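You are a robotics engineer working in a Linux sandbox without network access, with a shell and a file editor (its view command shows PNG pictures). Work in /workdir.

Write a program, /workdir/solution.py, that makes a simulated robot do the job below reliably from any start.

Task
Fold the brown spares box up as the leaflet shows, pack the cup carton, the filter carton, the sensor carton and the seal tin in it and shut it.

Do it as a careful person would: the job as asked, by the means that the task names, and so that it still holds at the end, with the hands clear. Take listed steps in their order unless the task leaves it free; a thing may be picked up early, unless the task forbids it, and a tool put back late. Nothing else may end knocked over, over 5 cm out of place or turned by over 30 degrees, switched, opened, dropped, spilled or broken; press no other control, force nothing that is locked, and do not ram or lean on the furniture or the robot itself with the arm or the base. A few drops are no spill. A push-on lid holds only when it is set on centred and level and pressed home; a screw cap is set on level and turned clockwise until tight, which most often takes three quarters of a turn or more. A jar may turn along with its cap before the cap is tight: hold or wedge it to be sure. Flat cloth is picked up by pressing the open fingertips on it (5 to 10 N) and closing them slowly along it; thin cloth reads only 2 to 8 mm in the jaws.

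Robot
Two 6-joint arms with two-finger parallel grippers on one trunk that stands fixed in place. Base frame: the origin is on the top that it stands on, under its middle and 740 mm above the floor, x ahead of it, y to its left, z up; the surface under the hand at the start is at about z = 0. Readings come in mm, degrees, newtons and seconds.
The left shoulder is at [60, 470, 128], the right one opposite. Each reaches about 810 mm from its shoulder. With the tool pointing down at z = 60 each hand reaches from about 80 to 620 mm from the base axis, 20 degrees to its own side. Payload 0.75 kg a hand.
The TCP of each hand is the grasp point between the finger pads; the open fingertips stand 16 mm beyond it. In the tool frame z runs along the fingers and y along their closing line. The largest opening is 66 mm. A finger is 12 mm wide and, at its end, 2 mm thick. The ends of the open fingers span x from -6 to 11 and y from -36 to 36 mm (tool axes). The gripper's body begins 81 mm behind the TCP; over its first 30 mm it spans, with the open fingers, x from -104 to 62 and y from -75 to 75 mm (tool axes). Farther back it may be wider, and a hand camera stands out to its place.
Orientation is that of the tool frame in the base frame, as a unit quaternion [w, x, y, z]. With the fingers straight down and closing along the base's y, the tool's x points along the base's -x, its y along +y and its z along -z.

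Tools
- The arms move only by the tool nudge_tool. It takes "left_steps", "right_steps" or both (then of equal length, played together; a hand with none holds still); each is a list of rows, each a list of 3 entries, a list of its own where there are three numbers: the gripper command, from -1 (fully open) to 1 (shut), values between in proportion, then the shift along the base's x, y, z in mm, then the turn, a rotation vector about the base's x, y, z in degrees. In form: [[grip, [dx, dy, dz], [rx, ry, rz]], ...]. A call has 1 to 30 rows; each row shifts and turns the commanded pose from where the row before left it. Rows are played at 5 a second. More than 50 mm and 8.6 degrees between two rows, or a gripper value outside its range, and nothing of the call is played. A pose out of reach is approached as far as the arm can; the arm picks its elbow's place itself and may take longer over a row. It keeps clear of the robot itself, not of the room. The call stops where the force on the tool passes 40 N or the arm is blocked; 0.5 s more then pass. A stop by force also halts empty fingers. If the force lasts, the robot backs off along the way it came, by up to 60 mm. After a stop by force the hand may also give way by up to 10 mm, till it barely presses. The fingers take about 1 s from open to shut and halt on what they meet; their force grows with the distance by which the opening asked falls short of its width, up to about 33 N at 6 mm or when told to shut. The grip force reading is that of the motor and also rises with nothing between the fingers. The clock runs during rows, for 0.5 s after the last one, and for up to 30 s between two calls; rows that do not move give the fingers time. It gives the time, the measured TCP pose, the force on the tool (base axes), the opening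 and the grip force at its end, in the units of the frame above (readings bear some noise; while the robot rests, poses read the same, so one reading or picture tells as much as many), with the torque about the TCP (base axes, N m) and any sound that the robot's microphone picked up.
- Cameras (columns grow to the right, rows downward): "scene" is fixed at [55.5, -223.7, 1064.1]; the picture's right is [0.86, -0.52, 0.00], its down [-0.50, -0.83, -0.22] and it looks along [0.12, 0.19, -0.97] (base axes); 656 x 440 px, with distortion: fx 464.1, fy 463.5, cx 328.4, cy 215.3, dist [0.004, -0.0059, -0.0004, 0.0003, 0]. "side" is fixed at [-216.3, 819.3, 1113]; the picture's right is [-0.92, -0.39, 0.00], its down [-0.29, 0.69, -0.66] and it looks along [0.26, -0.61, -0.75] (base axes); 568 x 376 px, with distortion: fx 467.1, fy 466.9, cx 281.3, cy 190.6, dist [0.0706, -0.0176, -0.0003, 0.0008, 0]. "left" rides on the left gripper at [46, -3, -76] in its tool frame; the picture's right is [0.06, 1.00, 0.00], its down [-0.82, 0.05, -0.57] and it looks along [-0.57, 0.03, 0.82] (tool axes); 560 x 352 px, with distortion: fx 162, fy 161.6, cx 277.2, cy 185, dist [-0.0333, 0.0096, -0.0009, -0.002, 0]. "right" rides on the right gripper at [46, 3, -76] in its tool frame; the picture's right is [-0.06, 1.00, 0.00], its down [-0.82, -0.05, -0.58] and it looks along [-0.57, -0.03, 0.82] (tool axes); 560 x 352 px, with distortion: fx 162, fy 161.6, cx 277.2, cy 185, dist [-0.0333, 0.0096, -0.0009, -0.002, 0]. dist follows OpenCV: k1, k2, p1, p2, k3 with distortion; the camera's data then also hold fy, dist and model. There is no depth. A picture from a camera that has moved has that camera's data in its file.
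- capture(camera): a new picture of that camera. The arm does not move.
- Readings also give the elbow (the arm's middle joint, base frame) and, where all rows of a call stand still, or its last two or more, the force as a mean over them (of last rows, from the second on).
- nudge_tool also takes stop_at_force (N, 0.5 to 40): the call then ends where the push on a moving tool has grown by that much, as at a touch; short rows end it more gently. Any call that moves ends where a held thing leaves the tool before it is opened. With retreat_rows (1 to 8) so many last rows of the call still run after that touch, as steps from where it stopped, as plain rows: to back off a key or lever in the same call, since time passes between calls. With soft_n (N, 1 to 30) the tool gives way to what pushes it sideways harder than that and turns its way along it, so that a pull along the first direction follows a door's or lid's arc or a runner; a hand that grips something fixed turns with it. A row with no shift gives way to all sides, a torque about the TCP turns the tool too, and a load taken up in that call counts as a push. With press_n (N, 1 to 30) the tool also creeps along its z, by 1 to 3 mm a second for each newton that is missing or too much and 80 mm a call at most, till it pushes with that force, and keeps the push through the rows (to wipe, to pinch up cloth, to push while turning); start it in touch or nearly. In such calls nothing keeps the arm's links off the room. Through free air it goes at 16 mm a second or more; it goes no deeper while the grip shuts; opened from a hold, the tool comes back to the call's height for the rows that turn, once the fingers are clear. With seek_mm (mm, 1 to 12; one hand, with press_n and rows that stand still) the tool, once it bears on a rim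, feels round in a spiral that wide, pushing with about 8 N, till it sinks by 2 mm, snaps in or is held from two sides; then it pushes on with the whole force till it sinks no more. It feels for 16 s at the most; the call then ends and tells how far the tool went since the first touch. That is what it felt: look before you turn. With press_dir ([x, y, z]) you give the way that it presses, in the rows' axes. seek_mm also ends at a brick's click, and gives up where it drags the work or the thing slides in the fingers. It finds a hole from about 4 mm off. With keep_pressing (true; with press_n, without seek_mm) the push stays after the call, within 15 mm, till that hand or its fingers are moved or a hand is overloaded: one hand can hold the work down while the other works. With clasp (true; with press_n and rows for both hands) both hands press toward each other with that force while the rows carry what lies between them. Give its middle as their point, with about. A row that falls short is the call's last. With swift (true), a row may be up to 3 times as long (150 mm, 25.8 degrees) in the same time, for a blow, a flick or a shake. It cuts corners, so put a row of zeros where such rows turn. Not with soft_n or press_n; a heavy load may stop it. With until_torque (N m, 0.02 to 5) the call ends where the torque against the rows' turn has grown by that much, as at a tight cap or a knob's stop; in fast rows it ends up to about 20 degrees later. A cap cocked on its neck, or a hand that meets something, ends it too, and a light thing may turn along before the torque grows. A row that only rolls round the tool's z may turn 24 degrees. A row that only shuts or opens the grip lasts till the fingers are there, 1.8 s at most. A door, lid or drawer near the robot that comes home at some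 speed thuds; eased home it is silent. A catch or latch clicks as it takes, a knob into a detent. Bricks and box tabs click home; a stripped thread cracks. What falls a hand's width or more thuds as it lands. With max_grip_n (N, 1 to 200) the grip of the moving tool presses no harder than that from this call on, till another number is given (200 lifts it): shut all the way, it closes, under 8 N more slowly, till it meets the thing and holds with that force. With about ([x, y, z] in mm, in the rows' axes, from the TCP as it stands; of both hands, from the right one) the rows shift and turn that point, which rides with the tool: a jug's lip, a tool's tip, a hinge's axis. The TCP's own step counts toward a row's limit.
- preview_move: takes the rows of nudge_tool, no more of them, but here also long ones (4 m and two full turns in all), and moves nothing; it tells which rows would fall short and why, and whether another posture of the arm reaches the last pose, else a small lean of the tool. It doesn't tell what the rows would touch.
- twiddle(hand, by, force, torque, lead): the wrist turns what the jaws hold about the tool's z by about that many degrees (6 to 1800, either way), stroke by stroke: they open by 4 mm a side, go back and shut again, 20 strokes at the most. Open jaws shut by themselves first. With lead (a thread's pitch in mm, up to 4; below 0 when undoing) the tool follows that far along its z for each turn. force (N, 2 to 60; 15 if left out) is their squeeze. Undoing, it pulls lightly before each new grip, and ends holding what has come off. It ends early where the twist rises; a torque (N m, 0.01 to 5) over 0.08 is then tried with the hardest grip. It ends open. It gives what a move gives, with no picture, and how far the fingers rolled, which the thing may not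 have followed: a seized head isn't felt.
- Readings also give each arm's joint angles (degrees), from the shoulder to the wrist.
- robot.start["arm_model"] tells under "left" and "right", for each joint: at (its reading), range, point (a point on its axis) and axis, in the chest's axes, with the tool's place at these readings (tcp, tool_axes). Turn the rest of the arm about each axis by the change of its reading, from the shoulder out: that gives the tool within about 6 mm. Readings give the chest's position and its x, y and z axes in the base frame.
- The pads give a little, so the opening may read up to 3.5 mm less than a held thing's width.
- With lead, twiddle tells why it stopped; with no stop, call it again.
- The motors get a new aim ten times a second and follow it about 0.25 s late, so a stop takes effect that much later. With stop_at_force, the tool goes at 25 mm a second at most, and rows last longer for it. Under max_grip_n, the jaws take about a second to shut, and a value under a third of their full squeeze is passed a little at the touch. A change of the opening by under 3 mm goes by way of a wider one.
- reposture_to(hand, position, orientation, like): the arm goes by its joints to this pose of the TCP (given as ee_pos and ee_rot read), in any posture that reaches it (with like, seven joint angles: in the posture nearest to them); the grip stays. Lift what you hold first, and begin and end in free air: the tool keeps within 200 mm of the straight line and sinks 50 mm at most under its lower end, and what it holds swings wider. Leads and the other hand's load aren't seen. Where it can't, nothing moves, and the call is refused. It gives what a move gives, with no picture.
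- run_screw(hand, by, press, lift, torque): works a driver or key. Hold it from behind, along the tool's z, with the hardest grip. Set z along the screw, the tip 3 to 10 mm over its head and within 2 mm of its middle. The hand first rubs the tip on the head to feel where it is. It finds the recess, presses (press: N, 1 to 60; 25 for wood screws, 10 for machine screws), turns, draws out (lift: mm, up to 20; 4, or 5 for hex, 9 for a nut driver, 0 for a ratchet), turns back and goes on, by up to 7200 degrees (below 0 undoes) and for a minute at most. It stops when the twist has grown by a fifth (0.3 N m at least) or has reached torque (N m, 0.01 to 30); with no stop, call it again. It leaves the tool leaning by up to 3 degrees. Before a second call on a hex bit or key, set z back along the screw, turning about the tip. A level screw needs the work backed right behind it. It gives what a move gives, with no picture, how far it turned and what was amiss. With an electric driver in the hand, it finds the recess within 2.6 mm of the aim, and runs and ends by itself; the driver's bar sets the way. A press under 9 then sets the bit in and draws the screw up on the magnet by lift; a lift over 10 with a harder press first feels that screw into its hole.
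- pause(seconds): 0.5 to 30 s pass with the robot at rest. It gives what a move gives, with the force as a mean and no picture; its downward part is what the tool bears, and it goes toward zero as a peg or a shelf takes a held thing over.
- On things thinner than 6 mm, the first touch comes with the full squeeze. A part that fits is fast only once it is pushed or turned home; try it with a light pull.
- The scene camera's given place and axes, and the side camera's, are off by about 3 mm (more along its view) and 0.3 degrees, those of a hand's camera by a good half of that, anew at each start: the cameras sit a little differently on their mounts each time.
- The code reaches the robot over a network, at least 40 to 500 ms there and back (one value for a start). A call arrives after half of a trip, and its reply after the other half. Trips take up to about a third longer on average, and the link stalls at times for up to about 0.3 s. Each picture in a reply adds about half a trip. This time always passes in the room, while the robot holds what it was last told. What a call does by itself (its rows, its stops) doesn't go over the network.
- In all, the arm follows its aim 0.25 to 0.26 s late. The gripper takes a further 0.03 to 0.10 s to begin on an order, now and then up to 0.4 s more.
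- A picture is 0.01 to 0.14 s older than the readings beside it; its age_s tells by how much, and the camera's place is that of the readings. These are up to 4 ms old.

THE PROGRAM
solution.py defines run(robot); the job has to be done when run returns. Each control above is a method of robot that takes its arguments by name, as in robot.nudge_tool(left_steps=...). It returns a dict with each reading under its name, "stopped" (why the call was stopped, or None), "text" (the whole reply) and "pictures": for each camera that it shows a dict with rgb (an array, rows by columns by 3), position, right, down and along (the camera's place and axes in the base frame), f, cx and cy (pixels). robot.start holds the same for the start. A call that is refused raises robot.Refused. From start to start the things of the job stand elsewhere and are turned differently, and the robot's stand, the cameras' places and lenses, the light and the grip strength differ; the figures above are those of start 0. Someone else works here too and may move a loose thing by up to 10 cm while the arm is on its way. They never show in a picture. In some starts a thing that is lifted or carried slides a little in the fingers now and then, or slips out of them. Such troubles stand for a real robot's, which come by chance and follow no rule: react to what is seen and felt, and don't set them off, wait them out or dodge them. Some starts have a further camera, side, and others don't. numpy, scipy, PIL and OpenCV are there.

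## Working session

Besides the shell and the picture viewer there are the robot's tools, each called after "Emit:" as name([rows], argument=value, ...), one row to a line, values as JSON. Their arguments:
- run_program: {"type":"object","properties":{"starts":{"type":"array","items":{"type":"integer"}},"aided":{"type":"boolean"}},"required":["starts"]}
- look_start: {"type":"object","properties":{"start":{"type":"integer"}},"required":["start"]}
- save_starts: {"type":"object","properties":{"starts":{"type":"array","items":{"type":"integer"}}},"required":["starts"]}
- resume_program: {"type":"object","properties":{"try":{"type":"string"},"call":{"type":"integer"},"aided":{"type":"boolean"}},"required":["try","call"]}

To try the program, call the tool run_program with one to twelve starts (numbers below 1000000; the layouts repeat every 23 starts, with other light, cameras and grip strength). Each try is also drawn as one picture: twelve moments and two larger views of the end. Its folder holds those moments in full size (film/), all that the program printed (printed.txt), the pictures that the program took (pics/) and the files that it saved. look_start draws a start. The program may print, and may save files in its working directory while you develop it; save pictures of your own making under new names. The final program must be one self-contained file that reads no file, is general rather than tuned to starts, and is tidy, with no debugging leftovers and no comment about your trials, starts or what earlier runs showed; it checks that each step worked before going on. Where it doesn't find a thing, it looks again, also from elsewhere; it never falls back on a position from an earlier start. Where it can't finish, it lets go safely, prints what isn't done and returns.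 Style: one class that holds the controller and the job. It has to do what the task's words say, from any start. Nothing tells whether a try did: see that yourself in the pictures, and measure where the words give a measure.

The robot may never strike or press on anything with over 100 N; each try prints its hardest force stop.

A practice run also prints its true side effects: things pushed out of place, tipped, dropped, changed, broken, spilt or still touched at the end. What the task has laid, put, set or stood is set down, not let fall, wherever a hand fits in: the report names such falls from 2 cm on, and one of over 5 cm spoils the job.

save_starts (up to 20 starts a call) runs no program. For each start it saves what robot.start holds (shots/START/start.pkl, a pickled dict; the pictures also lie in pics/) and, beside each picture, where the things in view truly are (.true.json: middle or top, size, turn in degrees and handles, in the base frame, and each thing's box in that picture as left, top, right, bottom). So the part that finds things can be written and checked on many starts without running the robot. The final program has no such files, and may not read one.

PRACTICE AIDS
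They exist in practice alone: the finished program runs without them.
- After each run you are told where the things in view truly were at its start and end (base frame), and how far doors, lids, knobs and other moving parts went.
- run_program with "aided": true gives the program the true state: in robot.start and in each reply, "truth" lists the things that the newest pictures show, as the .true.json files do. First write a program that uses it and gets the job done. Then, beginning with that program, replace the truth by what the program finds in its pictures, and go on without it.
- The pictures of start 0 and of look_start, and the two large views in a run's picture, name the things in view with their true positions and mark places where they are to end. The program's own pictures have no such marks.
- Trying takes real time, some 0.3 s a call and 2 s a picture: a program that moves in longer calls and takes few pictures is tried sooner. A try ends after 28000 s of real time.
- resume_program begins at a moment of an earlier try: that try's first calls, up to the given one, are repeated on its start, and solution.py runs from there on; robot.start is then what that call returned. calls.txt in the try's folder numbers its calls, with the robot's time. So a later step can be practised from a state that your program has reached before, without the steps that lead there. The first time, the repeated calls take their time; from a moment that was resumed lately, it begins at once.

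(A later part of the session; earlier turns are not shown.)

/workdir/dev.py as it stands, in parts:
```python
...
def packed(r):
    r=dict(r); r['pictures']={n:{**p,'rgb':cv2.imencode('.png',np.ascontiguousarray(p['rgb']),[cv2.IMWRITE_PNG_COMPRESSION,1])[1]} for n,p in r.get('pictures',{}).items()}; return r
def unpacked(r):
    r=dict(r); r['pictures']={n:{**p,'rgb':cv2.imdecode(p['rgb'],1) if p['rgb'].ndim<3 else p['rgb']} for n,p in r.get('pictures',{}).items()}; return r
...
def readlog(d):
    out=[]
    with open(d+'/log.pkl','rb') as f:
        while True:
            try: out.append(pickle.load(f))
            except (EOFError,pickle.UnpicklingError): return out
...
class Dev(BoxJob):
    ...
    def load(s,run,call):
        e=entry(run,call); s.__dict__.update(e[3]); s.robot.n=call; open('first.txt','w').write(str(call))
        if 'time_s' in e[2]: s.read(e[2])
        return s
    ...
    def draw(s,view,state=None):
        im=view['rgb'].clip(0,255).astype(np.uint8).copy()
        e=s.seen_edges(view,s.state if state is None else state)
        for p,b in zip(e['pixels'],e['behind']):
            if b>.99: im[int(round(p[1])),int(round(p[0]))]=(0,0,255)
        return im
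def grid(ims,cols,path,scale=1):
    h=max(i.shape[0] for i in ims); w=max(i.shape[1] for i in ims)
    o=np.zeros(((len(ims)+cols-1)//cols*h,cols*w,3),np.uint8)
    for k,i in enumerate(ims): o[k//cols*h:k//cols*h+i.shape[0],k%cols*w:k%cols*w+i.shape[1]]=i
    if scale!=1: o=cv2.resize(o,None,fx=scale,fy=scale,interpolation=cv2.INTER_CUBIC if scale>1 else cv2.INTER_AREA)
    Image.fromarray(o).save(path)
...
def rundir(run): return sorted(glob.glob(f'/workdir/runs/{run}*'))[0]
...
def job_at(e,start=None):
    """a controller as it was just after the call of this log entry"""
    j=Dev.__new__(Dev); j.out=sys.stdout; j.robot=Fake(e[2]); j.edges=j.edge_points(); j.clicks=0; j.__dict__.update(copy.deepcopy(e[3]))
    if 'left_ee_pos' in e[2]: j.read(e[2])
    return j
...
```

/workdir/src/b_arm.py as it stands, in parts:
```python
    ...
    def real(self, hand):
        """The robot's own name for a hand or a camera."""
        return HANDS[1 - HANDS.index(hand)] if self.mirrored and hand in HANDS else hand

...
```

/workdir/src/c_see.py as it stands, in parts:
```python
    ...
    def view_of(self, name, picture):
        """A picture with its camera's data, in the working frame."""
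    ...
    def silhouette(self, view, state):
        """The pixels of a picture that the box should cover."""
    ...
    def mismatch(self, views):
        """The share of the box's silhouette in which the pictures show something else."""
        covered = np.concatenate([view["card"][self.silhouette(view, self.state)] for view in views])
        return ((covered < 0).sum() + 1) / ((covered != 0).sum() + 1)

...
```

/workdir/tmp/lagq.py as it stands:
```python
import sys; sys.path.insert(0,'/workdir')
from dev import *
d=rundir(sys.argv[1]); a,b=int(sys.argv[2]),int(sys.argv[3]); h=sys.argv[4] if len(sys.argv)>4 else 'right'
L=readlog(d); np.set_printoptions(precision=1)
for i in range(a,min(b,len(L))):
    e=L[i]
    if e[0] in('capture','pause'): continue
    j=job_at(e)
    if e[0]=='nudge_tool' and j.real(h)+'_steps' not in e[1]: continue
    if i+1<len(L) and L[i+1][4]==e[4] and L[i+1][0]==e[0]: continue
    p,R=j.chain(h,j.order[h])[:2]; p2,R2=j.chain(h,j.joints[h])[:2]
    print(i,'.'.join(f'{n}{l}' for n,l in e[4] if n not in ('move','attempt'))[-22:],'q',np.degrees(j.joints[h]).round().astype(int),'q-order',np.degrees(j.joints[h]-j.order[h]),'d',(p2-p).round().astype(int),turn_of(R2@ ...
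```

```bash
cd /workdir && python3 tmp/lagq.py 058_start165 5 372 | sed 's/  */ /g; s/\[ /[/g' | grep "travel35\|reposture\|STOP" | cut -c1-150; python3 - <<'EOF'
import sys; sys.path.insert(0,'/workdir')
from dev import *
L=readlog(rundir('058_start165'))
for i in (309,310,353): print(i, list(L[i][1]), L[i][2]['text'][:900].replace('\n',' | '))
EOF
```

```text
19 calibrate7.travel35 q [73 15 91 -1 49 -74] q-order [-0.2 0.2 0.1 -0.2 0.5 0.4] d [1 -3 -3] [-1 0 -1] 
22 calibrate7.travel35 q [69 37 52 0 83 0] q-order [0.1 0.3 1. 0. -0.3 -0.5] d [-2 -2 -8] [-1 0 1] 
25 calibrate7.travel35 q [71 21 81 0 58 75] q-order [-0.1 2.5 0.1 -0.1 0.1 -0.3] d [1 0 -23] [-3 1 0] 
28 e10.withdraw2.travel35 q [20 -6 84 0 95 75] q-order [0.4 1.8 0.2 0.1 -0.1 0.1] d [4 4 -12] [-1 2 0] 
34 blank15.hold3.travel35 q [63 21 92 -5 53 0] q-order [-0.1 0.3 -0.1 -0.1 0.2 0.6] d [1 -1 -2] [0 0 -1] 
50 proach8.hold3.travel35 q [74 13 113 -4 20 134] q-order [-0.2 2.2 -0.2 0.5 0.6 -0.9] d [1 -3 -18] [-3 1 0] 
141 ch7.withdraw2.travel35 q [52 -7 85 0 95 91] q-order [-0.2 1.1 1.7 0.1 -0.6 -0.1] d [2 1 -16] [-2 1 0] 
145 e2.approach11.travel35 q [62 39 56 -3 86 -38] q-order [-0.4 0.3 0.9 -0.1 0.5 0.3] d [1 -7 -7] [-2 1 -1] 
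155 ch7.withdraw2.travel35 q [52 -6 84 0 95 54] q-order [-0.1 1.7 -0.2 -0.1 -0.2 -0.3] d [5 4 -9] [-1 1 0] 
162 e2.approach11.travel35 q [83 16 96 0 59 149] q-order [-0.3 0.1 -0.1 0.3 0.2 -0.6] d [2 0 0] [0 0 0] 
174 e2.approach11.travel35 q [49 7 125 51 32 0] q-order [0.2 1.8 0.1 -0.2 0.2 0.2] d [-4 -1 -13] [-2 1 0] 
220 e2.approach11.travel35 q [74 34 66 -5 81 72] q-order [-0.3 -0.4 1.6 0. -0.7 -0.2] d [2 -5 -5] [-1 0 0] 
233 k16.withdraw2.travel35 q [52 -6 85 0 95 68] q-order [-0.4 1.2 1.9 0.1 -1. -0.1] d [3 1 -18] [-2 1 0] 
238 e2.approach11.travel35 q [58 19 97 21 44 129] q-order [-0.5 -0.2 0.7 0.1 -0.2 -1. ] d [2 -5 -2] [0 0 0] 
260 proach8.hold3.travel35 q [81 16 100 -18 55 149] q-order [-0.5 1.9 0.7 0.5 -0.9 -0.2] d [2 -3 -18] [-2 1 0] 
277 e2.approach11.travel35 q [73 16 95 -5 70 70] q-order [-0.2 -0.2 0.5 0.2 -0.3 -0.5] d [0 -2 -1] [0 0 0] 
291 proach8.hold3.travel35 q [80 18 97 -5 51 1] q-order [-0.3 -0.1 0.8 -0.1 -0.4 0.5] d [2 -4 -3] [0 0 -1] 
321 e2.approach11.travel35 q [75 16 96 -5 69 82] q-order [-0.3 -0.3 1.6 0.3 -1.2 -0.3] d [0 -4 -5] [0 0 0] 
335 proach8.hold3.travel35 q [82 15 101 -5 50 0] q-order [-0.3 2. 1. 0.1 -0.1 0.4] d [2 -7 -22] [-3 1 -1] 
364 e2.approach11.travel35 q [75 15 97 -4 69 67] q-order [-0.5 -0.7 1.9 0.8 -1.1 -0.9] d [0 -6 -4] [0 1 0] 
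309 ['left_steps'] time_s: 643.0 | left_ee_pos: [121.6, 174.3, 110.1] | left_ee_rot: [0.302, 0.916, -0.037, 0.264] | left_contact_force: [-0.6, -1.6, 1.4] | left_torque: [0.03, 0.01, 0.22] | left_grip_width: 8.3 | left_grasp_force: 4.2 | left_joint angles: [99.5, -21.2, 0.0, 149.0, -66.5, 36.8, -34.5] | left_elbow: [67.8, 522.0, 426.7] | right_ee_pos: [156.2, 2.8, 18.8] | right_ee_rot: [0.11, -0.652, 0.749, 0.053] | right_contact_force: [-0.2, 3.4, 4.4] | right_torque: [-0.27, 0.12, -0.11] | right_grip_width: 0.0 | right_grasp_force: 19.4 | right_joint angles: [79.8, 25.3, 0.0, 97.1, -4.6, 44.0, 0.6] | right_elbow: [95.6, -291.8, 372.4] | left joints allow a turn about the tool's z of: [140.0, -210.0] | chest position: [0.1, -0.1, 128.1] | chest axes: [[1.0, 0.0, 0.0], [0.0, 1.0, 0.0], [0.0, 0.0, 1.0]] | stopped in row 16 (left hand): the held thing left the tool; the commanded pose is now the measured one
310 ['left_steps', 'right_steps'] time_s: 643.8 | left_ee_pos: [121.7, 172.6, 110.6] | left_ee_rot: [0.306, 0.914, -0.039, 0.263] | left_contact_force: [-6.0, 3.7, 2.2] | left_torque: [0.1, -0.08, 0.23] | left_grip_width: 8.2 | left_grasp_force: 3.8 | left_joint angles: [99.2, -21.2, 0.0, 149.0, -67.3, 36.2, -34.2] | left_elbow: [67.8, 522.0, 426.7] | right_ee_pos: [156.3, 2.7, 18.9] | right_ee_rot: [0.109, -0.652, 0.749, 0.054] | right_contact_force: [1.9, 9.6, 25.1] | right_torque: [-0.34, 0.12, -0.13] | right_grip_width: 0.0 | right_grasp_force: 19.9 | right_joint angles: [79.7, 25.3, 0.0, 97.2, -4.3, 44.0, 0.4] | right_elbow: [91.4, -288.0, 370.9] | left joints allow a turn about the tool's z of: [140.0, -210.0] | right joints allow a turn about the tool's z of: [170.0, -170.0] | chest position: [0.1, -0.1, 128.1] | chest axes: [[1.0, 0.0, 0.0001], [0.0, 1.0, 0.0],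 [-0.0001, 0.0, 1.0]]
353 ['left_steps'] time_s: 747.7 | left_ee_pos: [223.6, 172.7, 106.1] | left_ee_rot: [-0.27, -0.007, 0.91, -0.316] | left_contact_force: [-2.9, -0.2, 0.0] | left_torque: [0.07, -0.31, 0.09] | left_grip_width: 8.6 | left_grasp_force: 2.4 | left_joint angles: [34.9, 4.4, 0.0, 123.9, 53.5, 69.5, 7.5] | left_elbow: [126.5, 424.9, 420.7] | right_ee_pos: [132.2, -8.1, 19.0] | right_ee_rot: [0.112, -0.673, 0.729, 0.056] | right_contact_force: [0.1, 2.3, 5.1] | right_torque: [-0.34, 0.11, -0.07] | right_grip_width: 0.0 | right_grasp_force: 19.8 | right_joint angles: [82.5, 22.8, 0.0, 101.5, -5.0, 41.8, 0.4] | right_elbow: [81.3, -300.4, 384.7] | left joints allow a turn about the tool's z of: [180.0, -160.0] | chest position: [0.1, -0.1, 128.1] | chest axes: [[1.0, 0.0, 0.0], [0.0, 1.0, 0.0], [0.0, 0.0, 1.0]] | stopped in row 16 (left hand): the held thing left the tool; the commanded pose is now the measured one
```

```bash
cd /workdir && grep -n "STOP\|TROUBLE\|STEP 1[0-4]\|done" runs/058_start168/out.txt | cut -c1-170 | tail -28; python3 - <<'EOF'
import sys; sys.path.insert(0,'/workdir')
from dev import *
L=readlog(rundir('058_start168'))
for i in range(321,329):
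    e=L[i]
    if e[0]=='nudge_tool': print(i,e[4], {k:(len(v),[round((1-r[0])*33,1) for r in v][:30]) for k,v in e[1].items() if k=='right_steps'}, e[2]['right_grip_width'], e[2]['right_grasp_force'], e[2]['stopped'] and e[2]['stopped'][:20], e[2]['time_s'])
EOF
```

```text
44:[149]   done fe+ 79/81
48:[165]   done fe- 79/81
56:[210]   done front 89/90 rim 82/80 inner 97/99
66:[250]   done back 32/29 lid 19/23 flap 3/-1
67:[250] STEP 10 square_back t 517 box [195.2  -3.7   2.8]
71:[266]   done back 42/40 lid 21/24
72:[266] STEP 11 fold_wing - t 556 box [194.4  -7.4   3.2]
85:[323] STOP stopped in row 16 (right hand): the held thing left the tool; the commanded pose is now the measured one [('fold_wing', 30), ('move', 4)]
86:[324] STOP stopped in row 1 (right hand): the held thing left the tool; the commanded pose is now the measured one [('fold_wing', 30), ('move', 4)]
87:[325] STOP stopped in row 1 (right hand): the held thing left the tool; the commanded pose is now the measured one [('fold_wing', 30), ('move', 4)]
88:[326] STOP stopped in row 1 (right hand): the held thing left the tool; the commanded pose is now the measured one [('fold_wing', 30), ('move', 4)]
89:[327] STOP stopped in row 1 (right hand): the held thing left the tool; the commanded pose is now the measured one [('fold_wing', 30), ('move', 4)]
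90:[327] TROUBLE stopped in row 1 (right hand): the held thing left the tool; the commanded pose is now the measured one
107:[357]   done back 36/35 lid 17/nan w- 96/98
108:[357] STEP 12 fold_wing + t 746 box [202.7   1.9  -4.8]
113:[374] STOP stopped in row 16 (right hand): the held thing left the tool; the commanded pose is now the measured one [('fold_wing', 30), ('move', 4)]
114:[375] STOP stopped in row 1 (right hand): the held thing left the tool; the commanded pose is now the measured one [('fold_wing', 30), ('move', 4)]
115:[376] STOP stopped in row 1 (right hand): the held thing left the tool; the commanded pose is now the measured one [('fold_wing', 30), ('move', 4)]
116:[377] STOP stopped in row 1 (right hand): the held thing left the tool; the commanded pose is now the measured one [('fold_wing', 30), ('move', 4)]
117:[378] STOP stopped in row 1 (right hand): the held thing left the tool; the commanded pose is now the measured one [('fold_wing', 30), ('move', 4)]
118:[378] TROUBLE stopped in row 1 (right hand): the held thing left the tool; the commanded pose is now the measured one
134:[401] STOP stopped in row 16 (right hand): the held thing left the tool; the commanded pose is now the measured one [('fold_wing', 30), ('move', 4)]
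135:[402] STOP stopped in row 1 (right hand): the held thing left the tool; the commanded pose is now the measured one [('fold_wing', 30), ('move', 4)]
137:[409]   done back 32/31 lid 16/nan w+ 95/95
138:[409] STEP 13 fold_flap t 860 box [200.4   1.9  -2.6]
142:[428]   done back 30/26 lid 17/22 flap 64/63
143:[428] STEP 14 pack cup carton t 910 box [198.6   5.2  -2.6]
174:[559]   done back 88/88 lid 87/94 flap 89/86
322 [('fold_wing', 29), ('move', 4)] {'right_steps': (4, [58.3, 58.3, 58.3, 58.3])} 58.1 0.0 None 675.8
323 [('fold_wing', 30), ('move', 4)] {'right_steps': (16, [50.3, 42.3, 40.1, 37.9, 35.6, 33.3, 30.9, 28.5, 26.0, 23.5, 21.0, 18.5, 15.9, 13.4, 10.8, 8.2])} 9.8 3.7 stopped in row 16 (r 680.0
324 [('fold_wing', 30), ('move', 4)] {'right_steps': (1, [8.2])} 9.0 2.7 stopped in row 1 (ri 681.0
325 [('fold_wing', 30), ('move', 4)] {'right_steps': (1, [8.2])} 10.2 3.5 stopped in row 1 (ri 682.0
326 [('fold_wing', 30), ('move', 4)] {'right_steps': (1, [8.2])} 9.7 2.7 stopped in row 1 (ri 682.9
327 [('fold_wing', 30), ('move', 4)] {'right_steps': (1, [8.2])} 9.1 2.9 stopped in row 1 (ri 683.9
328 [('back_off', 10), ('release', 2), ('relax', 3)] {'right_steps': (2, [8.2, 8.2])} 9.1 3.0 None 685.0
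```

```bash
cd /workdir && grep -n "TROUBLE" -B12 -A3 runs/058_start167/out.txt | grep -v "look for" | cut -c1-170; python3 show.py 058_start167 400 425 | cut -c1-200; echo; grep -n "TROUBLE" -B6 -A3 runs/058_start169/out.txt | cut -c1-170;  python3 show.py 058_start169 484 488 | cut -c1-200; echo;  grep -n "TROUBLE" -B8 -A12 runs/058_start162/out.txt | grep -v "look for"| cut -c1-170
```

```text
98-[364] STEP 13 fold_flap t 856 box [186.9   3.3  11.8]
99-[365] choose right 20.0 (1,) None
100-[371]   look r [-3.5  0.4  0.4] moved 3 cpu 0.3 dbox [8.4 2.3 0.7] flap 2/-8 be+ 71/86
101-[380]   look r [-2.   1.2  1.9] moved 2 cpu 0.3 dbox [7.4 2.2 0.2] flap 2/-8 be+ 71/86 w+ 92/96
102-[380] choose left 20.0 (1, 40) [-30.  10.]
103-[388]   look l [ 3.1  1.2 -0.8] moved 1 cpu 0.3 dbox [6.9 1.9 0.4] flap 2/-8 be+ 71/86
104-[397]   look l [ 1.  -2.4 -2.4] moved 2 cpu 0.9 dbox [5.9 1.8 0.6] back 22/18 lid 16/22
105-[397]   done back 22/18 lid 16/22 flap 57/56
106-[397] STEP 14 pack cup carton t 929 box [193.9  -1.2   3.6]
107-[398] choose right 16.0 (1, np.float64(22.396120677273046), 0, 15, 0) None
109-[408] STOP stopped in row 11 (right hand): the held thing left the tool; the commanded pose is now the measured one [('pack', 18), ('carry', 9), ('move', 4)]
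110:[408] TROUBLE stopped in row 11 (right hand): the held thing left the tool; the commanded pose is now the measured one
111-[414]   look moved 1 cpu 0.2 dbox [5.5 2.3 0.6] lid 17/22 be+ 71/81
--
124-[417] choose right 16.0 (1, np.float64(20.42521928153559), 0, 15, 0) None
128:[423] TROUBLE the right hand does not hold the cup carton
129-[432]   look moved 0 cpu 0.2 dbox [5.4 2.2 0.5] be+ 71/81
400 pack10.let_go6 r [-23.2 -2.6 67.2] err[-1 1 -1] F[0 0 -7] w0.1 box[188 -3 3 0]
401 pack11.travel35 r [-10.4 -208.2 116.4] err[22 77 42] F[6 11 0] w65.8 box[188 -3 3 0]
402 pack11.travel35 r [-27.8 -286.3 73.7] err[5 -1 -1] F[1 0 6] w65.8 box[188 -3 3 0] flap=56
403 pack12.spot_spare3.capture2.wait1 box[188 -3 3 0]
405 pack18.carry3 r [-37.8 -290.1 31.9] err[6 -1 -2] F[2 0 7] w57.5 box[188 -3 3 0]
406 pack18.carry4 r [-46. -290.8 9.3] err[4 1 -1] F[2 0 6] w57.5 box[188 -3 3 0] w+=96
407 pack18.carry5 r [-47.4 -291.1 8.7] err[2 1 -2] F[2 -1 4] w37.0 box[188 -3 3 0]
408 pack18.carry9 r [-31. -221.8 55.5] err[-68 -251 -21] F[6 9 -1] w14.1 box[188 -3 3 0] STOP
409 back_off11.reposture5 box[188 -3 3 0]
410 back_off11.reposture5 box[188 -3 3 0]
411 ack_off12.park3.withdraw2.travel35 r [171.1 -353.5 297.3] err[-4 4 9] F[1 1 -7] w14.1 box[188 -3 3 0] lid=22 w-=98
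412 ack_off12.park3.withdraw2.travel35 l [219.6 345.6 286.5] err[1 -3 3] F[-9 4 -8] w23.9 box[188 -3 3 0]
417 pack2.withdraw2.travel35 l [220.1 344.3 286.3] err[2 -4 3] F[0 0 2] w23.9 box[188 -3 3 0]
418 pack11.travel35 r [-25.8 -251.2 87.4] err[-3 3 9] F[1 0 6] w65.7 box[188 -3 3 0]
419 pack12.spot_spare3.capture2.wait1 box[188 -3 3 0]
421 pack18.carry3 r [-38.2 -255.9 42.8] err[-2 3 5] F[1 1 6] w57.7 box[188 -3 3 0]
422 pack18.carry4 r [-42.8 -259.6 18.5] err[-1 1 4] F[2 1 6] w57.7 box[188 -3 3 0]
423 pack18.carry5 r [-44.2 -260.8 15.6] err[-2 0 1] F[2 1 5] w13.6 box[188 -3 3 0]
424 back_off11.reposture5 box[188 -3 3 0]
425 back_off10.release2.relax3 r [-45.1 -260.5 17.7] err[-1 0 2] F[-1 -4 -4] w13.6 box[188 -3 3 0]

124-[475]   look for seal tin right 0.82 150 -21 (42.0, 42.0, 19.0)
125-[475] STEP 18 shut t 996 box [190.1   2.    8.1]
126-[476] choose right 20.0 (-1, 0) None
127-[480]   look r [ 0.1  2.2 -1.8] moved 1 cpu 0.5 dbox [4.3 0.4 0.3] flap 66/62 fe+ 86/90
128-[481] choose left 19.0 (-1, 8) None
129-[486]   look l [ 0.4 -9.5 -1.8] moved 10 cpu 0.6 dbox [ 4.9  0.9 -0.9] flap 66/60
130:[487] TROUBLE a pose was out of reach
131-[497]   look moved 73 cpu 1.2 dbox [ 3.8  2.4 -0.3] back 31/23 lid -0/10 flap 55/50
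132-[499]   look for cup carton scene 0.88 255 75 (56.0, 38.0, 22.0)
133-[499]   look for cup carton scene 0.64 252 77 (56.0, 22.0, 38.0)
485 22.approach12.look4.capture2.wait1 box[185 11 10 0]
487 shut23 l [0.3 224.5 29.3] err[3 169 -32] F[0 -5 6] w56.0 box[185 12 10 0] back=12 flap=55 s-=89
488 back_off10.release2.relax3 l [-0.7 225. 29.5] err[-1 0 0] F[1 -3 7] w59.9 box[185 12 10 0]

77-[290]   look r [ 0.7 -0.7  1.2] moved 5 cpu 0.3 dbox [4.2 2.2 0.7] be+ 75/88 be- 81/85
78-[290] choose left 20.0 (1, 28) [30.  0.]
79-[298]   look l [ 2.2 -0.8 -1.8] moved 1 cpu 0.3 dbox [4.9 2.5 0.9] be+ 75/88 be- 81/85
80-[304] make_room [215.9  18.5 -10.1] (np.float64(83.48040708066289), array([215.9,  18.5,  -5.1]))
81-[305] choose right 20.0 (1,) None
82-[311]   look r [-0.2  0.6  0.1] moved 1 cpu 0.3 dbox [4.6 2.8 0.1] flap 3/-1 be+ 75/88
83-[320]   look r [-0.7  0.7  2.4] moved 0 cpu 0.3 dbox [5.1 2.4 0.8] flap 3/-1 be+ 75/88
84-[320] choose left -inf None None
85:[320] TROUBLE the left hand has no room for its work
86-[326]   look moved 2 cpu 0.7 dbox [3.5 1.8 0.2] lid 22/26 flap 3/-1 be+ 76/88
```

```bash
cd /workdir && python3 show.py 058_start169 476 497 1 | cut -c1-200; python3 - <<'EOF'
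import sys; sys.path.insert(0,'/workdir')
from dev import *
L=readlog(rundir('058_start169'))
print(L[487][2]['text'][-400:].replace('\n',' | '), len(L[487][1]['left_steps']))
ims=[unpacked(L[i][2])['pictures'][L[i][1]['camera']]['rgb'] for i in range(484,498) if L[i][0]=='capture' and L[i][1]['camera']=='scene']
L=readlog(rundir('058_start167'))
ims+=[unpacked(L[i][2])['pictures'][L[i][1]['camera']]['rgb'] for i in (404,420)]
print([ (t['name'],t['centre'],t['yaw'],t.get('tilt')) for i in (404,420,423) for t in L[i][2].get('truth',[]) if 'cup' in t['name'] or 'tray' in t['name']])
grid(ims,2,'tmp/v.png')
EOF
```

```text
476 shut19.withdraw2.travel35 l [125.5 176.4 286.9] err[-3 3 6] F[1 -3 1] w23.9 box[186 2 8 0] front=89 rim=84 inner=95 back=29 s+=89 fe+=90 be+=83 s-=89 fe-=90 be-=82
477 hut20.prepare2.approach11.travel35 r [-29.1 -118.8 68.9] err[-4 2 3] F[1 1 4] w49.9 box[186 2 8 0] flap=62
479 e2.approach12.look4.capture2.wait1 box[186 2 8 0]
481 shut21 r [-22.9 -67.4 35.2] err[2 8 7] F[-5 -8 2] w49.9 box[186 10 10 0]
482 shut22.approach11.travel35 l [-3. 254.6 85.] err[3 17 70] F[8 -5 0] w56.0 box[185 11 10 0] lid=8 w+=99
483 shut22.approach11.travel35 l [-0.3 234.5 17.] err[6 -3 2] F[3 0 5] w56.0 box[185 11 10 0] lid=5 w-=100
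485 22.approach12.look4.capture2.wait1 box[185 11 10 0] flap=60
487 shut23 l [-2.4 240.2 6.2] err[3 165 -36] F[0 -5 6] w56.0 box[185 12 10 0] back=12 flap=55
488 back_off10.release2.relax3 l [-3.6 241.5 4.8] err[-1 0 0] F[1 -3 7] w59.9 box[185 12 10 0]
489 back_off10.release4 l [-4.2 243.3 1.6] err[0 0 -1] F[1 -2 1] w66.1 box[185 12 10 0]
490 back_off10.release2.relax3 r [-26.1 -73. 37.3] err[-3 1 2] F[-5 -5 0] w49.9 box[185 14 10 0]
491 back_off10.release4 r [-35.7 -70.4 38.] err[-2 2 1] F[5 2 -3] w66.0 box[185 17 11 0]
492 back_off10.release5 r [-40. -111.5 74.9] err[-6 -1 -2] F[4 7 -5] w66.0 box[185 17 11 0]
493 back_off11.reposture5 box[185 17 11 0]
494 ack_off12.park3.withdraw2.travel35 r [106.1 -397.2 287.9] err[-2 4 10] F[1 0 -6] w66.0 box[185 17 11 0] be+=81 be-=80
495 ack_off12.park3.withdraw2.travel35 l [276.1 313.4 285.5] err[-9 7 4] F[-6 3 -9] w66.1 box[215 52 -11 0] back=23 lid=10 flap=50
698, -0.608, -0.284] | right_contact_force: [-2.4, -3.7, 2.1] | right_torque: [0.02, 0.12, 0.08] | right_grip_width: 49.9 | right_grasp_force: 0.1 | right_joint angles: [56.9, 8.2, 0.0, 129.6, 79.3, 27.6, -110.0] | right_elbow: [116.5, -384.2, 416.8] | left joints allow a turn about the tool's z of: [110.0, -10.0] | chest position: [-0.0, 0.1, 128.2] | chest axes: [[1.0, 0.0, 0.0], [0.0, 1.0, 0.0], [0.0, 0.0, 1.0]] 30
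[('cup carton', [161.0, -297.0, 15.0], -155.0, 0), ('spares tray', [105.0, -272.0, 6.0], -159.0, 0), ('cup carton', [165.0, -266.0, 15.0], -157.0, 0), ('spares tray', [103.0, -270.0, 6.0], -158.0, 0), ('cup carton', [124.0, -274.0, 15.0], -141.0, 0), ('spares tray', [103.0, -270.0, 6.0], -158.0, 0)]
```

View /workdir/tmp/v.png

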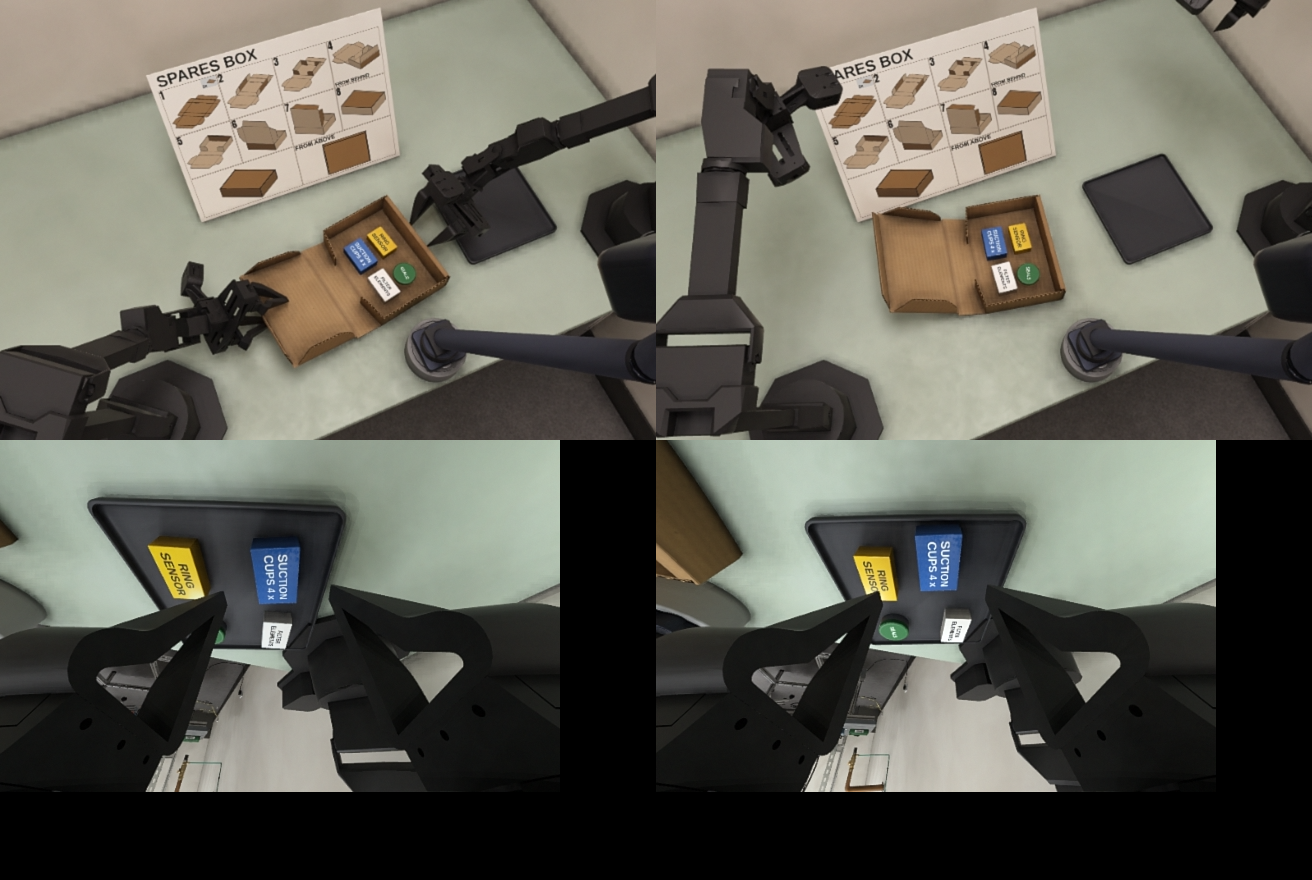

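```bash
cd /workdir && python3 show.py 058_start172 30 40 | cut -c1-220; cat > tmp/cal.py <<'EOF'
import sys; sys.path.insert(0,'/workdir')
from dev import *
ims=[]
for d in sorted(glob.glob('/workdir/runs/05[48]_*')):
    L=readlog(d); out=[]
    for k in (1,2):
        n,snap=pickle.load(open(d+f'/ck_{k}.pkl','rb')); hand=HANDS[k-1]
        caps=[i for i in range(n) if L[i][0]=='capture' and L[i][4] and L[i][4][0][0]=='calibrate' and L[i][4][-1][0]=='capture' and len(L[i][4])==2 and job_at(L[i]).real(L[i][1]['camera'])==hand][-3:]
        ms=[]
        for i in caps:
            e=L[i][:2]+(unpacked(L[i][2]),)+L[i][3:]; j=job_at(e); j.colours=snap['colours']; v=j.view_of(hand,e[2]['pictures'][e[1]['camera']]); j.state=snap['state']
            ms.append(v)
            if d.endswith('163') and k==1:
                im=j.draw(v); bad=(v['card']<0)&j.silhouette(v,j.state); im[bad]=(255,0,255); ims.append(im)
        out.append(round(j.mismatch(ms),3))
    print(d[-3:],out,end='; ')
grid(ims,2,'tmp/v.png')
EOF
python3 tmp/cal.py
```

```text
31 _box5.slide_blank15.hold3.travel35 l [44.4 227.5 64.5] err[-2 1 2] F[10 -3 2] w0.0 box[196 145 -2 0]
32 bring_box5.slide_blank15.hold4 l [57.7 220.8 11.5] err[-2 1 -1] F[1 0 6] w0.0 box[196 145 -2 0]
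33 bring_box5.slide_blank15.hold5 l [59.2 219.9 5.2] err[-1 0 1] F[1 -2 37] w0.0 box[196 144 -2 0]
34 _box5.slide_blank15.hold3.travel35 r [202.2 -484.9 266.6] err[167 -320 204] F[5 2 -2] w3.5 box[196 144 -2 0] STOP
35 back_off7.let_go5 l [58.8 219.7 14.2] err[-1 0 0] F[1 1 -11] w0.1 box[196 144 -2 0]
36 back_off7.let_go6 l [45.6 226.1 68.] err[-1 0 1] F[0 -2 -9] w0.1 box[196 144 -2 0]
37 back_off11.reposture5 box[196 144 -2 0]
38 back_off11.reposture5 box[196 144 -2 0]
39 ack_off12.park3.withdraw2.travel35 l [182.9 214. 281.7] err[3 -1 0] F[-11 3 -9] w0.1 box[196 144 -2 0]
40 ack_off12.park3.withdraw2.travel35 r [200.2 -496.3 277.] err[-2 -1 -1] F[2 1 -8] w0.0 box[196 144 -2 0]
142 [np.float64(0.006), np.float64(0.006)]; 143 [np.float64(0.004), np.float64(0.009)]; 144 [np.float64(0.007), np.float64(0.017)]; 145 [np.float64(0.006), np.float64(0.01)]; 146 [np.float64(0.004), np.float64(0.014)]; 147 [np.float64(0.004), np.float64(0.011)]; 148 [np.float64(0.008), np.float64(0.014)]; 149 [np.float64(0.006), np.float64(0.012)]; 150 [np.float64(0.006), np.float64(0.013)]; 151 [np.float64(0.003), np.float64(0.007)]; 152 [np.float64(0.006), np.float64(0.013)]; 153 [np.float64(0.007), np.float64(0.015)]; 161 [np.float64(0.003), np.float64(0.007)]; 162 [np.float64(0.006), np.float64(0.009)]; 163 [np.float64(0.026), np.float64(0.01)]; 164 [np.float64(0.004), np.float64(0.01)]; 165 [np.float64(0.006), np.float64(0.007)]; 166 [np.float64(0.003), np.float64(0.005)]; 167 [np.float64(0.006), np.float64(0.014)]; 168 [np.float64(0.005), np.float64(0.007)]; 169 [np.float64(0.003), np.float64(0.012)]; 170 [np.float64(0.004), np.float64(0.009)]; 171 [np.float64(0.007), np.float64(0.015)]; 172 [np.float64(0.006), np.float64(0.015)]; 
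```

View /workdir/tmp/v.png

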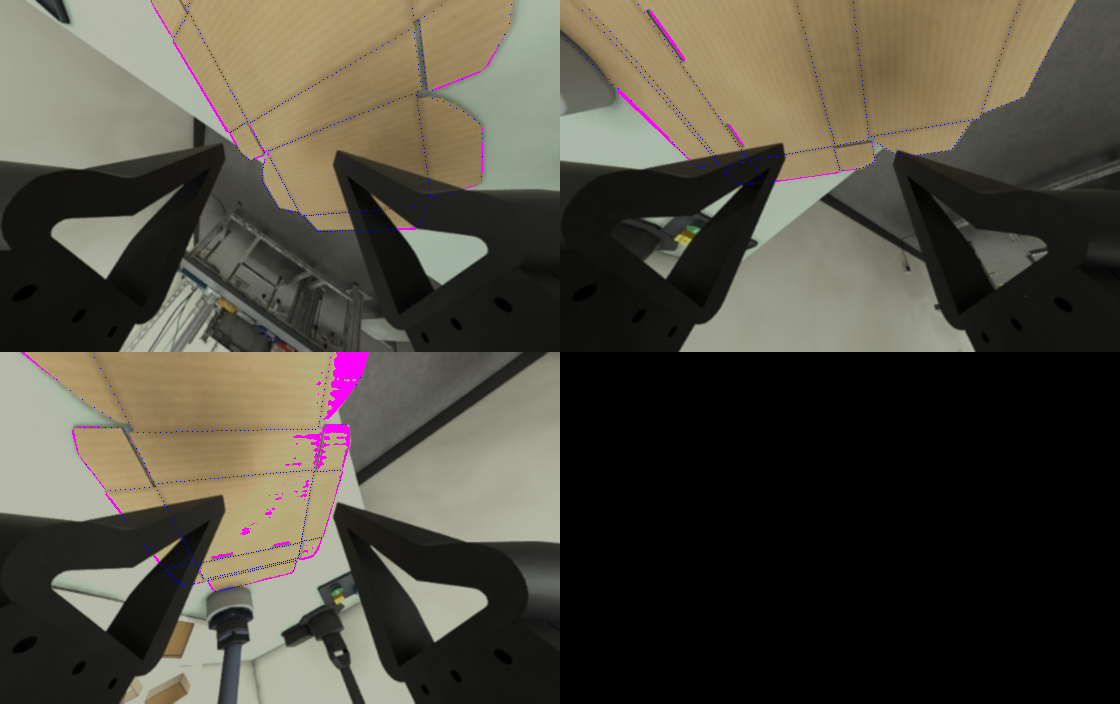

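```bash
cd /workdir && cat > tmp/hf.py <<'EOF'
import sys; sys.path.insert(0,'/workdir')
from dev import *
from collections import defaultdict
R=defaultdict(list); M=defaultdict(list)
for d in sorted(glob.glob('/workdir/runs/05[48]_*')+glob.glob('/workdir/runs/048_*')):
    L=readlog(d)
    for i,e in enumerate(L):
        if e[0]!='nudge_tool': continue
        w=[x for x in e[4] if x[0]!='move']
        F={h:np.linalg.norm(e[2][h+'_contact_force']) for h in HANDS}
        if w[-1]==('hold',5):
            h=[k for k in e[1] if k.endswith('_steps')][0][:-6]; R[w[0][0] if w[0][0]!='bring_box' else w[1][0]].append(round(F[h]))
        M[(w[0][0],w[-1])].append(max(F.values()))
for k,v in R.items(): print(k,len(v),np.percentile(v,[0,10,50,90,97,100]))
for k,v in sorted(M.items(),key=lambda kv:-np.percentile(kv[1],97))[:14]: print(k,len(v),np.percentile(v,[50,90,97,100]))
EOF
python3 tmp/hf.py; grep -h "STOP.*force" runs/04[0-9]_*/out.txt runs/05*/out.txt | sed 's/.*row [0-9]* //; s/(the readings.*after the//' | cut -c1-120
```

```text
fold_side 46 [17. 20. 24. 28. 29. 29.]
fold_ear 84 [16.  18.  22.5 27.  27.5 30. ]
square_back 36 [16. 19. 24. 28. 28. 29.]
fold_wing 74 [18. 22. 27. 30. 31. 33.]
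fold_flap 36 [22.  23.5 28.5 33.  34.  34. ]
slide_blank 69 [14. 15. 20. 25. 28. 37.]
('shut', ('shut', 25)) 34 [13.5 20.9 36.8 37.3]
('fold_flap', ('hold', 5)) 36 [28.7 32.9 33.7 33.7]
('fold_wing', ('fold_wing', 30)) 172 [ 8.2 29.7 33.6 35.6]
('fold_wing', ('hold', 5)) 74 [26.6 29.6 30.8 33.1]
('fold_flap', ('travel', 35)) 108 [13.2 28.3 30.7 34. ]
('raise_back', ('set_down', 4)) 36 [20.  27.7 30.4 31.2]
('fold_flap', ('twist', 2)) 36 [25.9 29.4 30.4 30.8]
('fold_wing', ('fold_wing', 32)) 72 [26.8 29.1 30.2 31. ]
('shut', ('shut', 23)) 38 [14.  20.4 29.9 31.9]
('fold_flap', ('twist', 3)) 36 [25.7 27.7 29.8 30. ]
('fold_flap', ('twist', 8)) 36 [25.5 28.1 29.5 30. ]
('shut', ('shut', 37)) 34 [18.2 26.8 29.5 29.8]
('fold_side', ('hold', 5)) 46 [23.7 28.3 29.1 29.5]
('bring_box', ('travel', 35)) 228 [16.  27.  28.4 29.3]
(left hand): the force on the tool passed its limit at 40 N   [('back_off', 9), ('park', 3), ('withdraw', 2)]
(right hand): the force on the tool passed its limit at 40 N  [('bring_box', 5), ('slide_blank', 15), ('hold', 5)]
(right hand): the force on the tool passed its limit at 40 N  [('raise_back', 20), ('move', 4)]
(left hand): the force on the tool passed its limit at 40 N   [('raise_back', 23), ('move', 4)]
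(right hand): the force on the tool passed its limit at 40 N (the readings are from after th [('shut', 26), ('move', 4)]
(right hand): the force on the tool passed its limit at 40 N  [('bring_box', 5), ('slide_blank', 20), ('move_both', 6)]
(left hand): the force on the tool passed its limit at 40 N  [('fold_front', 20), ('lock_front', 7), ('move', 4)]
(left hand): the force on the tool passed its limit at 40 N  [('fold_front', 20), ('lock_front', 7), ('move', 4)]
(left hand): the force on the tool passed its limit at 40 N  [('fold_front', 20), ('lock_front', 7), ('move', 4)]
(left hand): the force on the tool passed its limit at 40 N  [('fold_front', 20), ('lock_front', 7), ('move', 4)]
(right hand): the force on the tool passed its limit at 46 N  [('pack', 19), ('carry', 4), ('move', 4)]
(left hand): the force on the tool passed its limit at 40 N  [('shut', 22), ('approach', 11), ('travel', 35)]
(left hand): the force on the tool passed its limit at 40 N   [('shut', 25), ('move', 4)]
(left hand): the force on the tool passed its limit at 50 N   [('pack', 18), ('carry', 4), ('move', 4)]
(left hand): the force on the tool passed its limit at 46 N   [('bring_box', 5), ('slide_blank', 15), ('hold', 3)]
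(left hand): the force on the tool passed its limit at 40 N  [('shut', 23), ('move', 4)]
```

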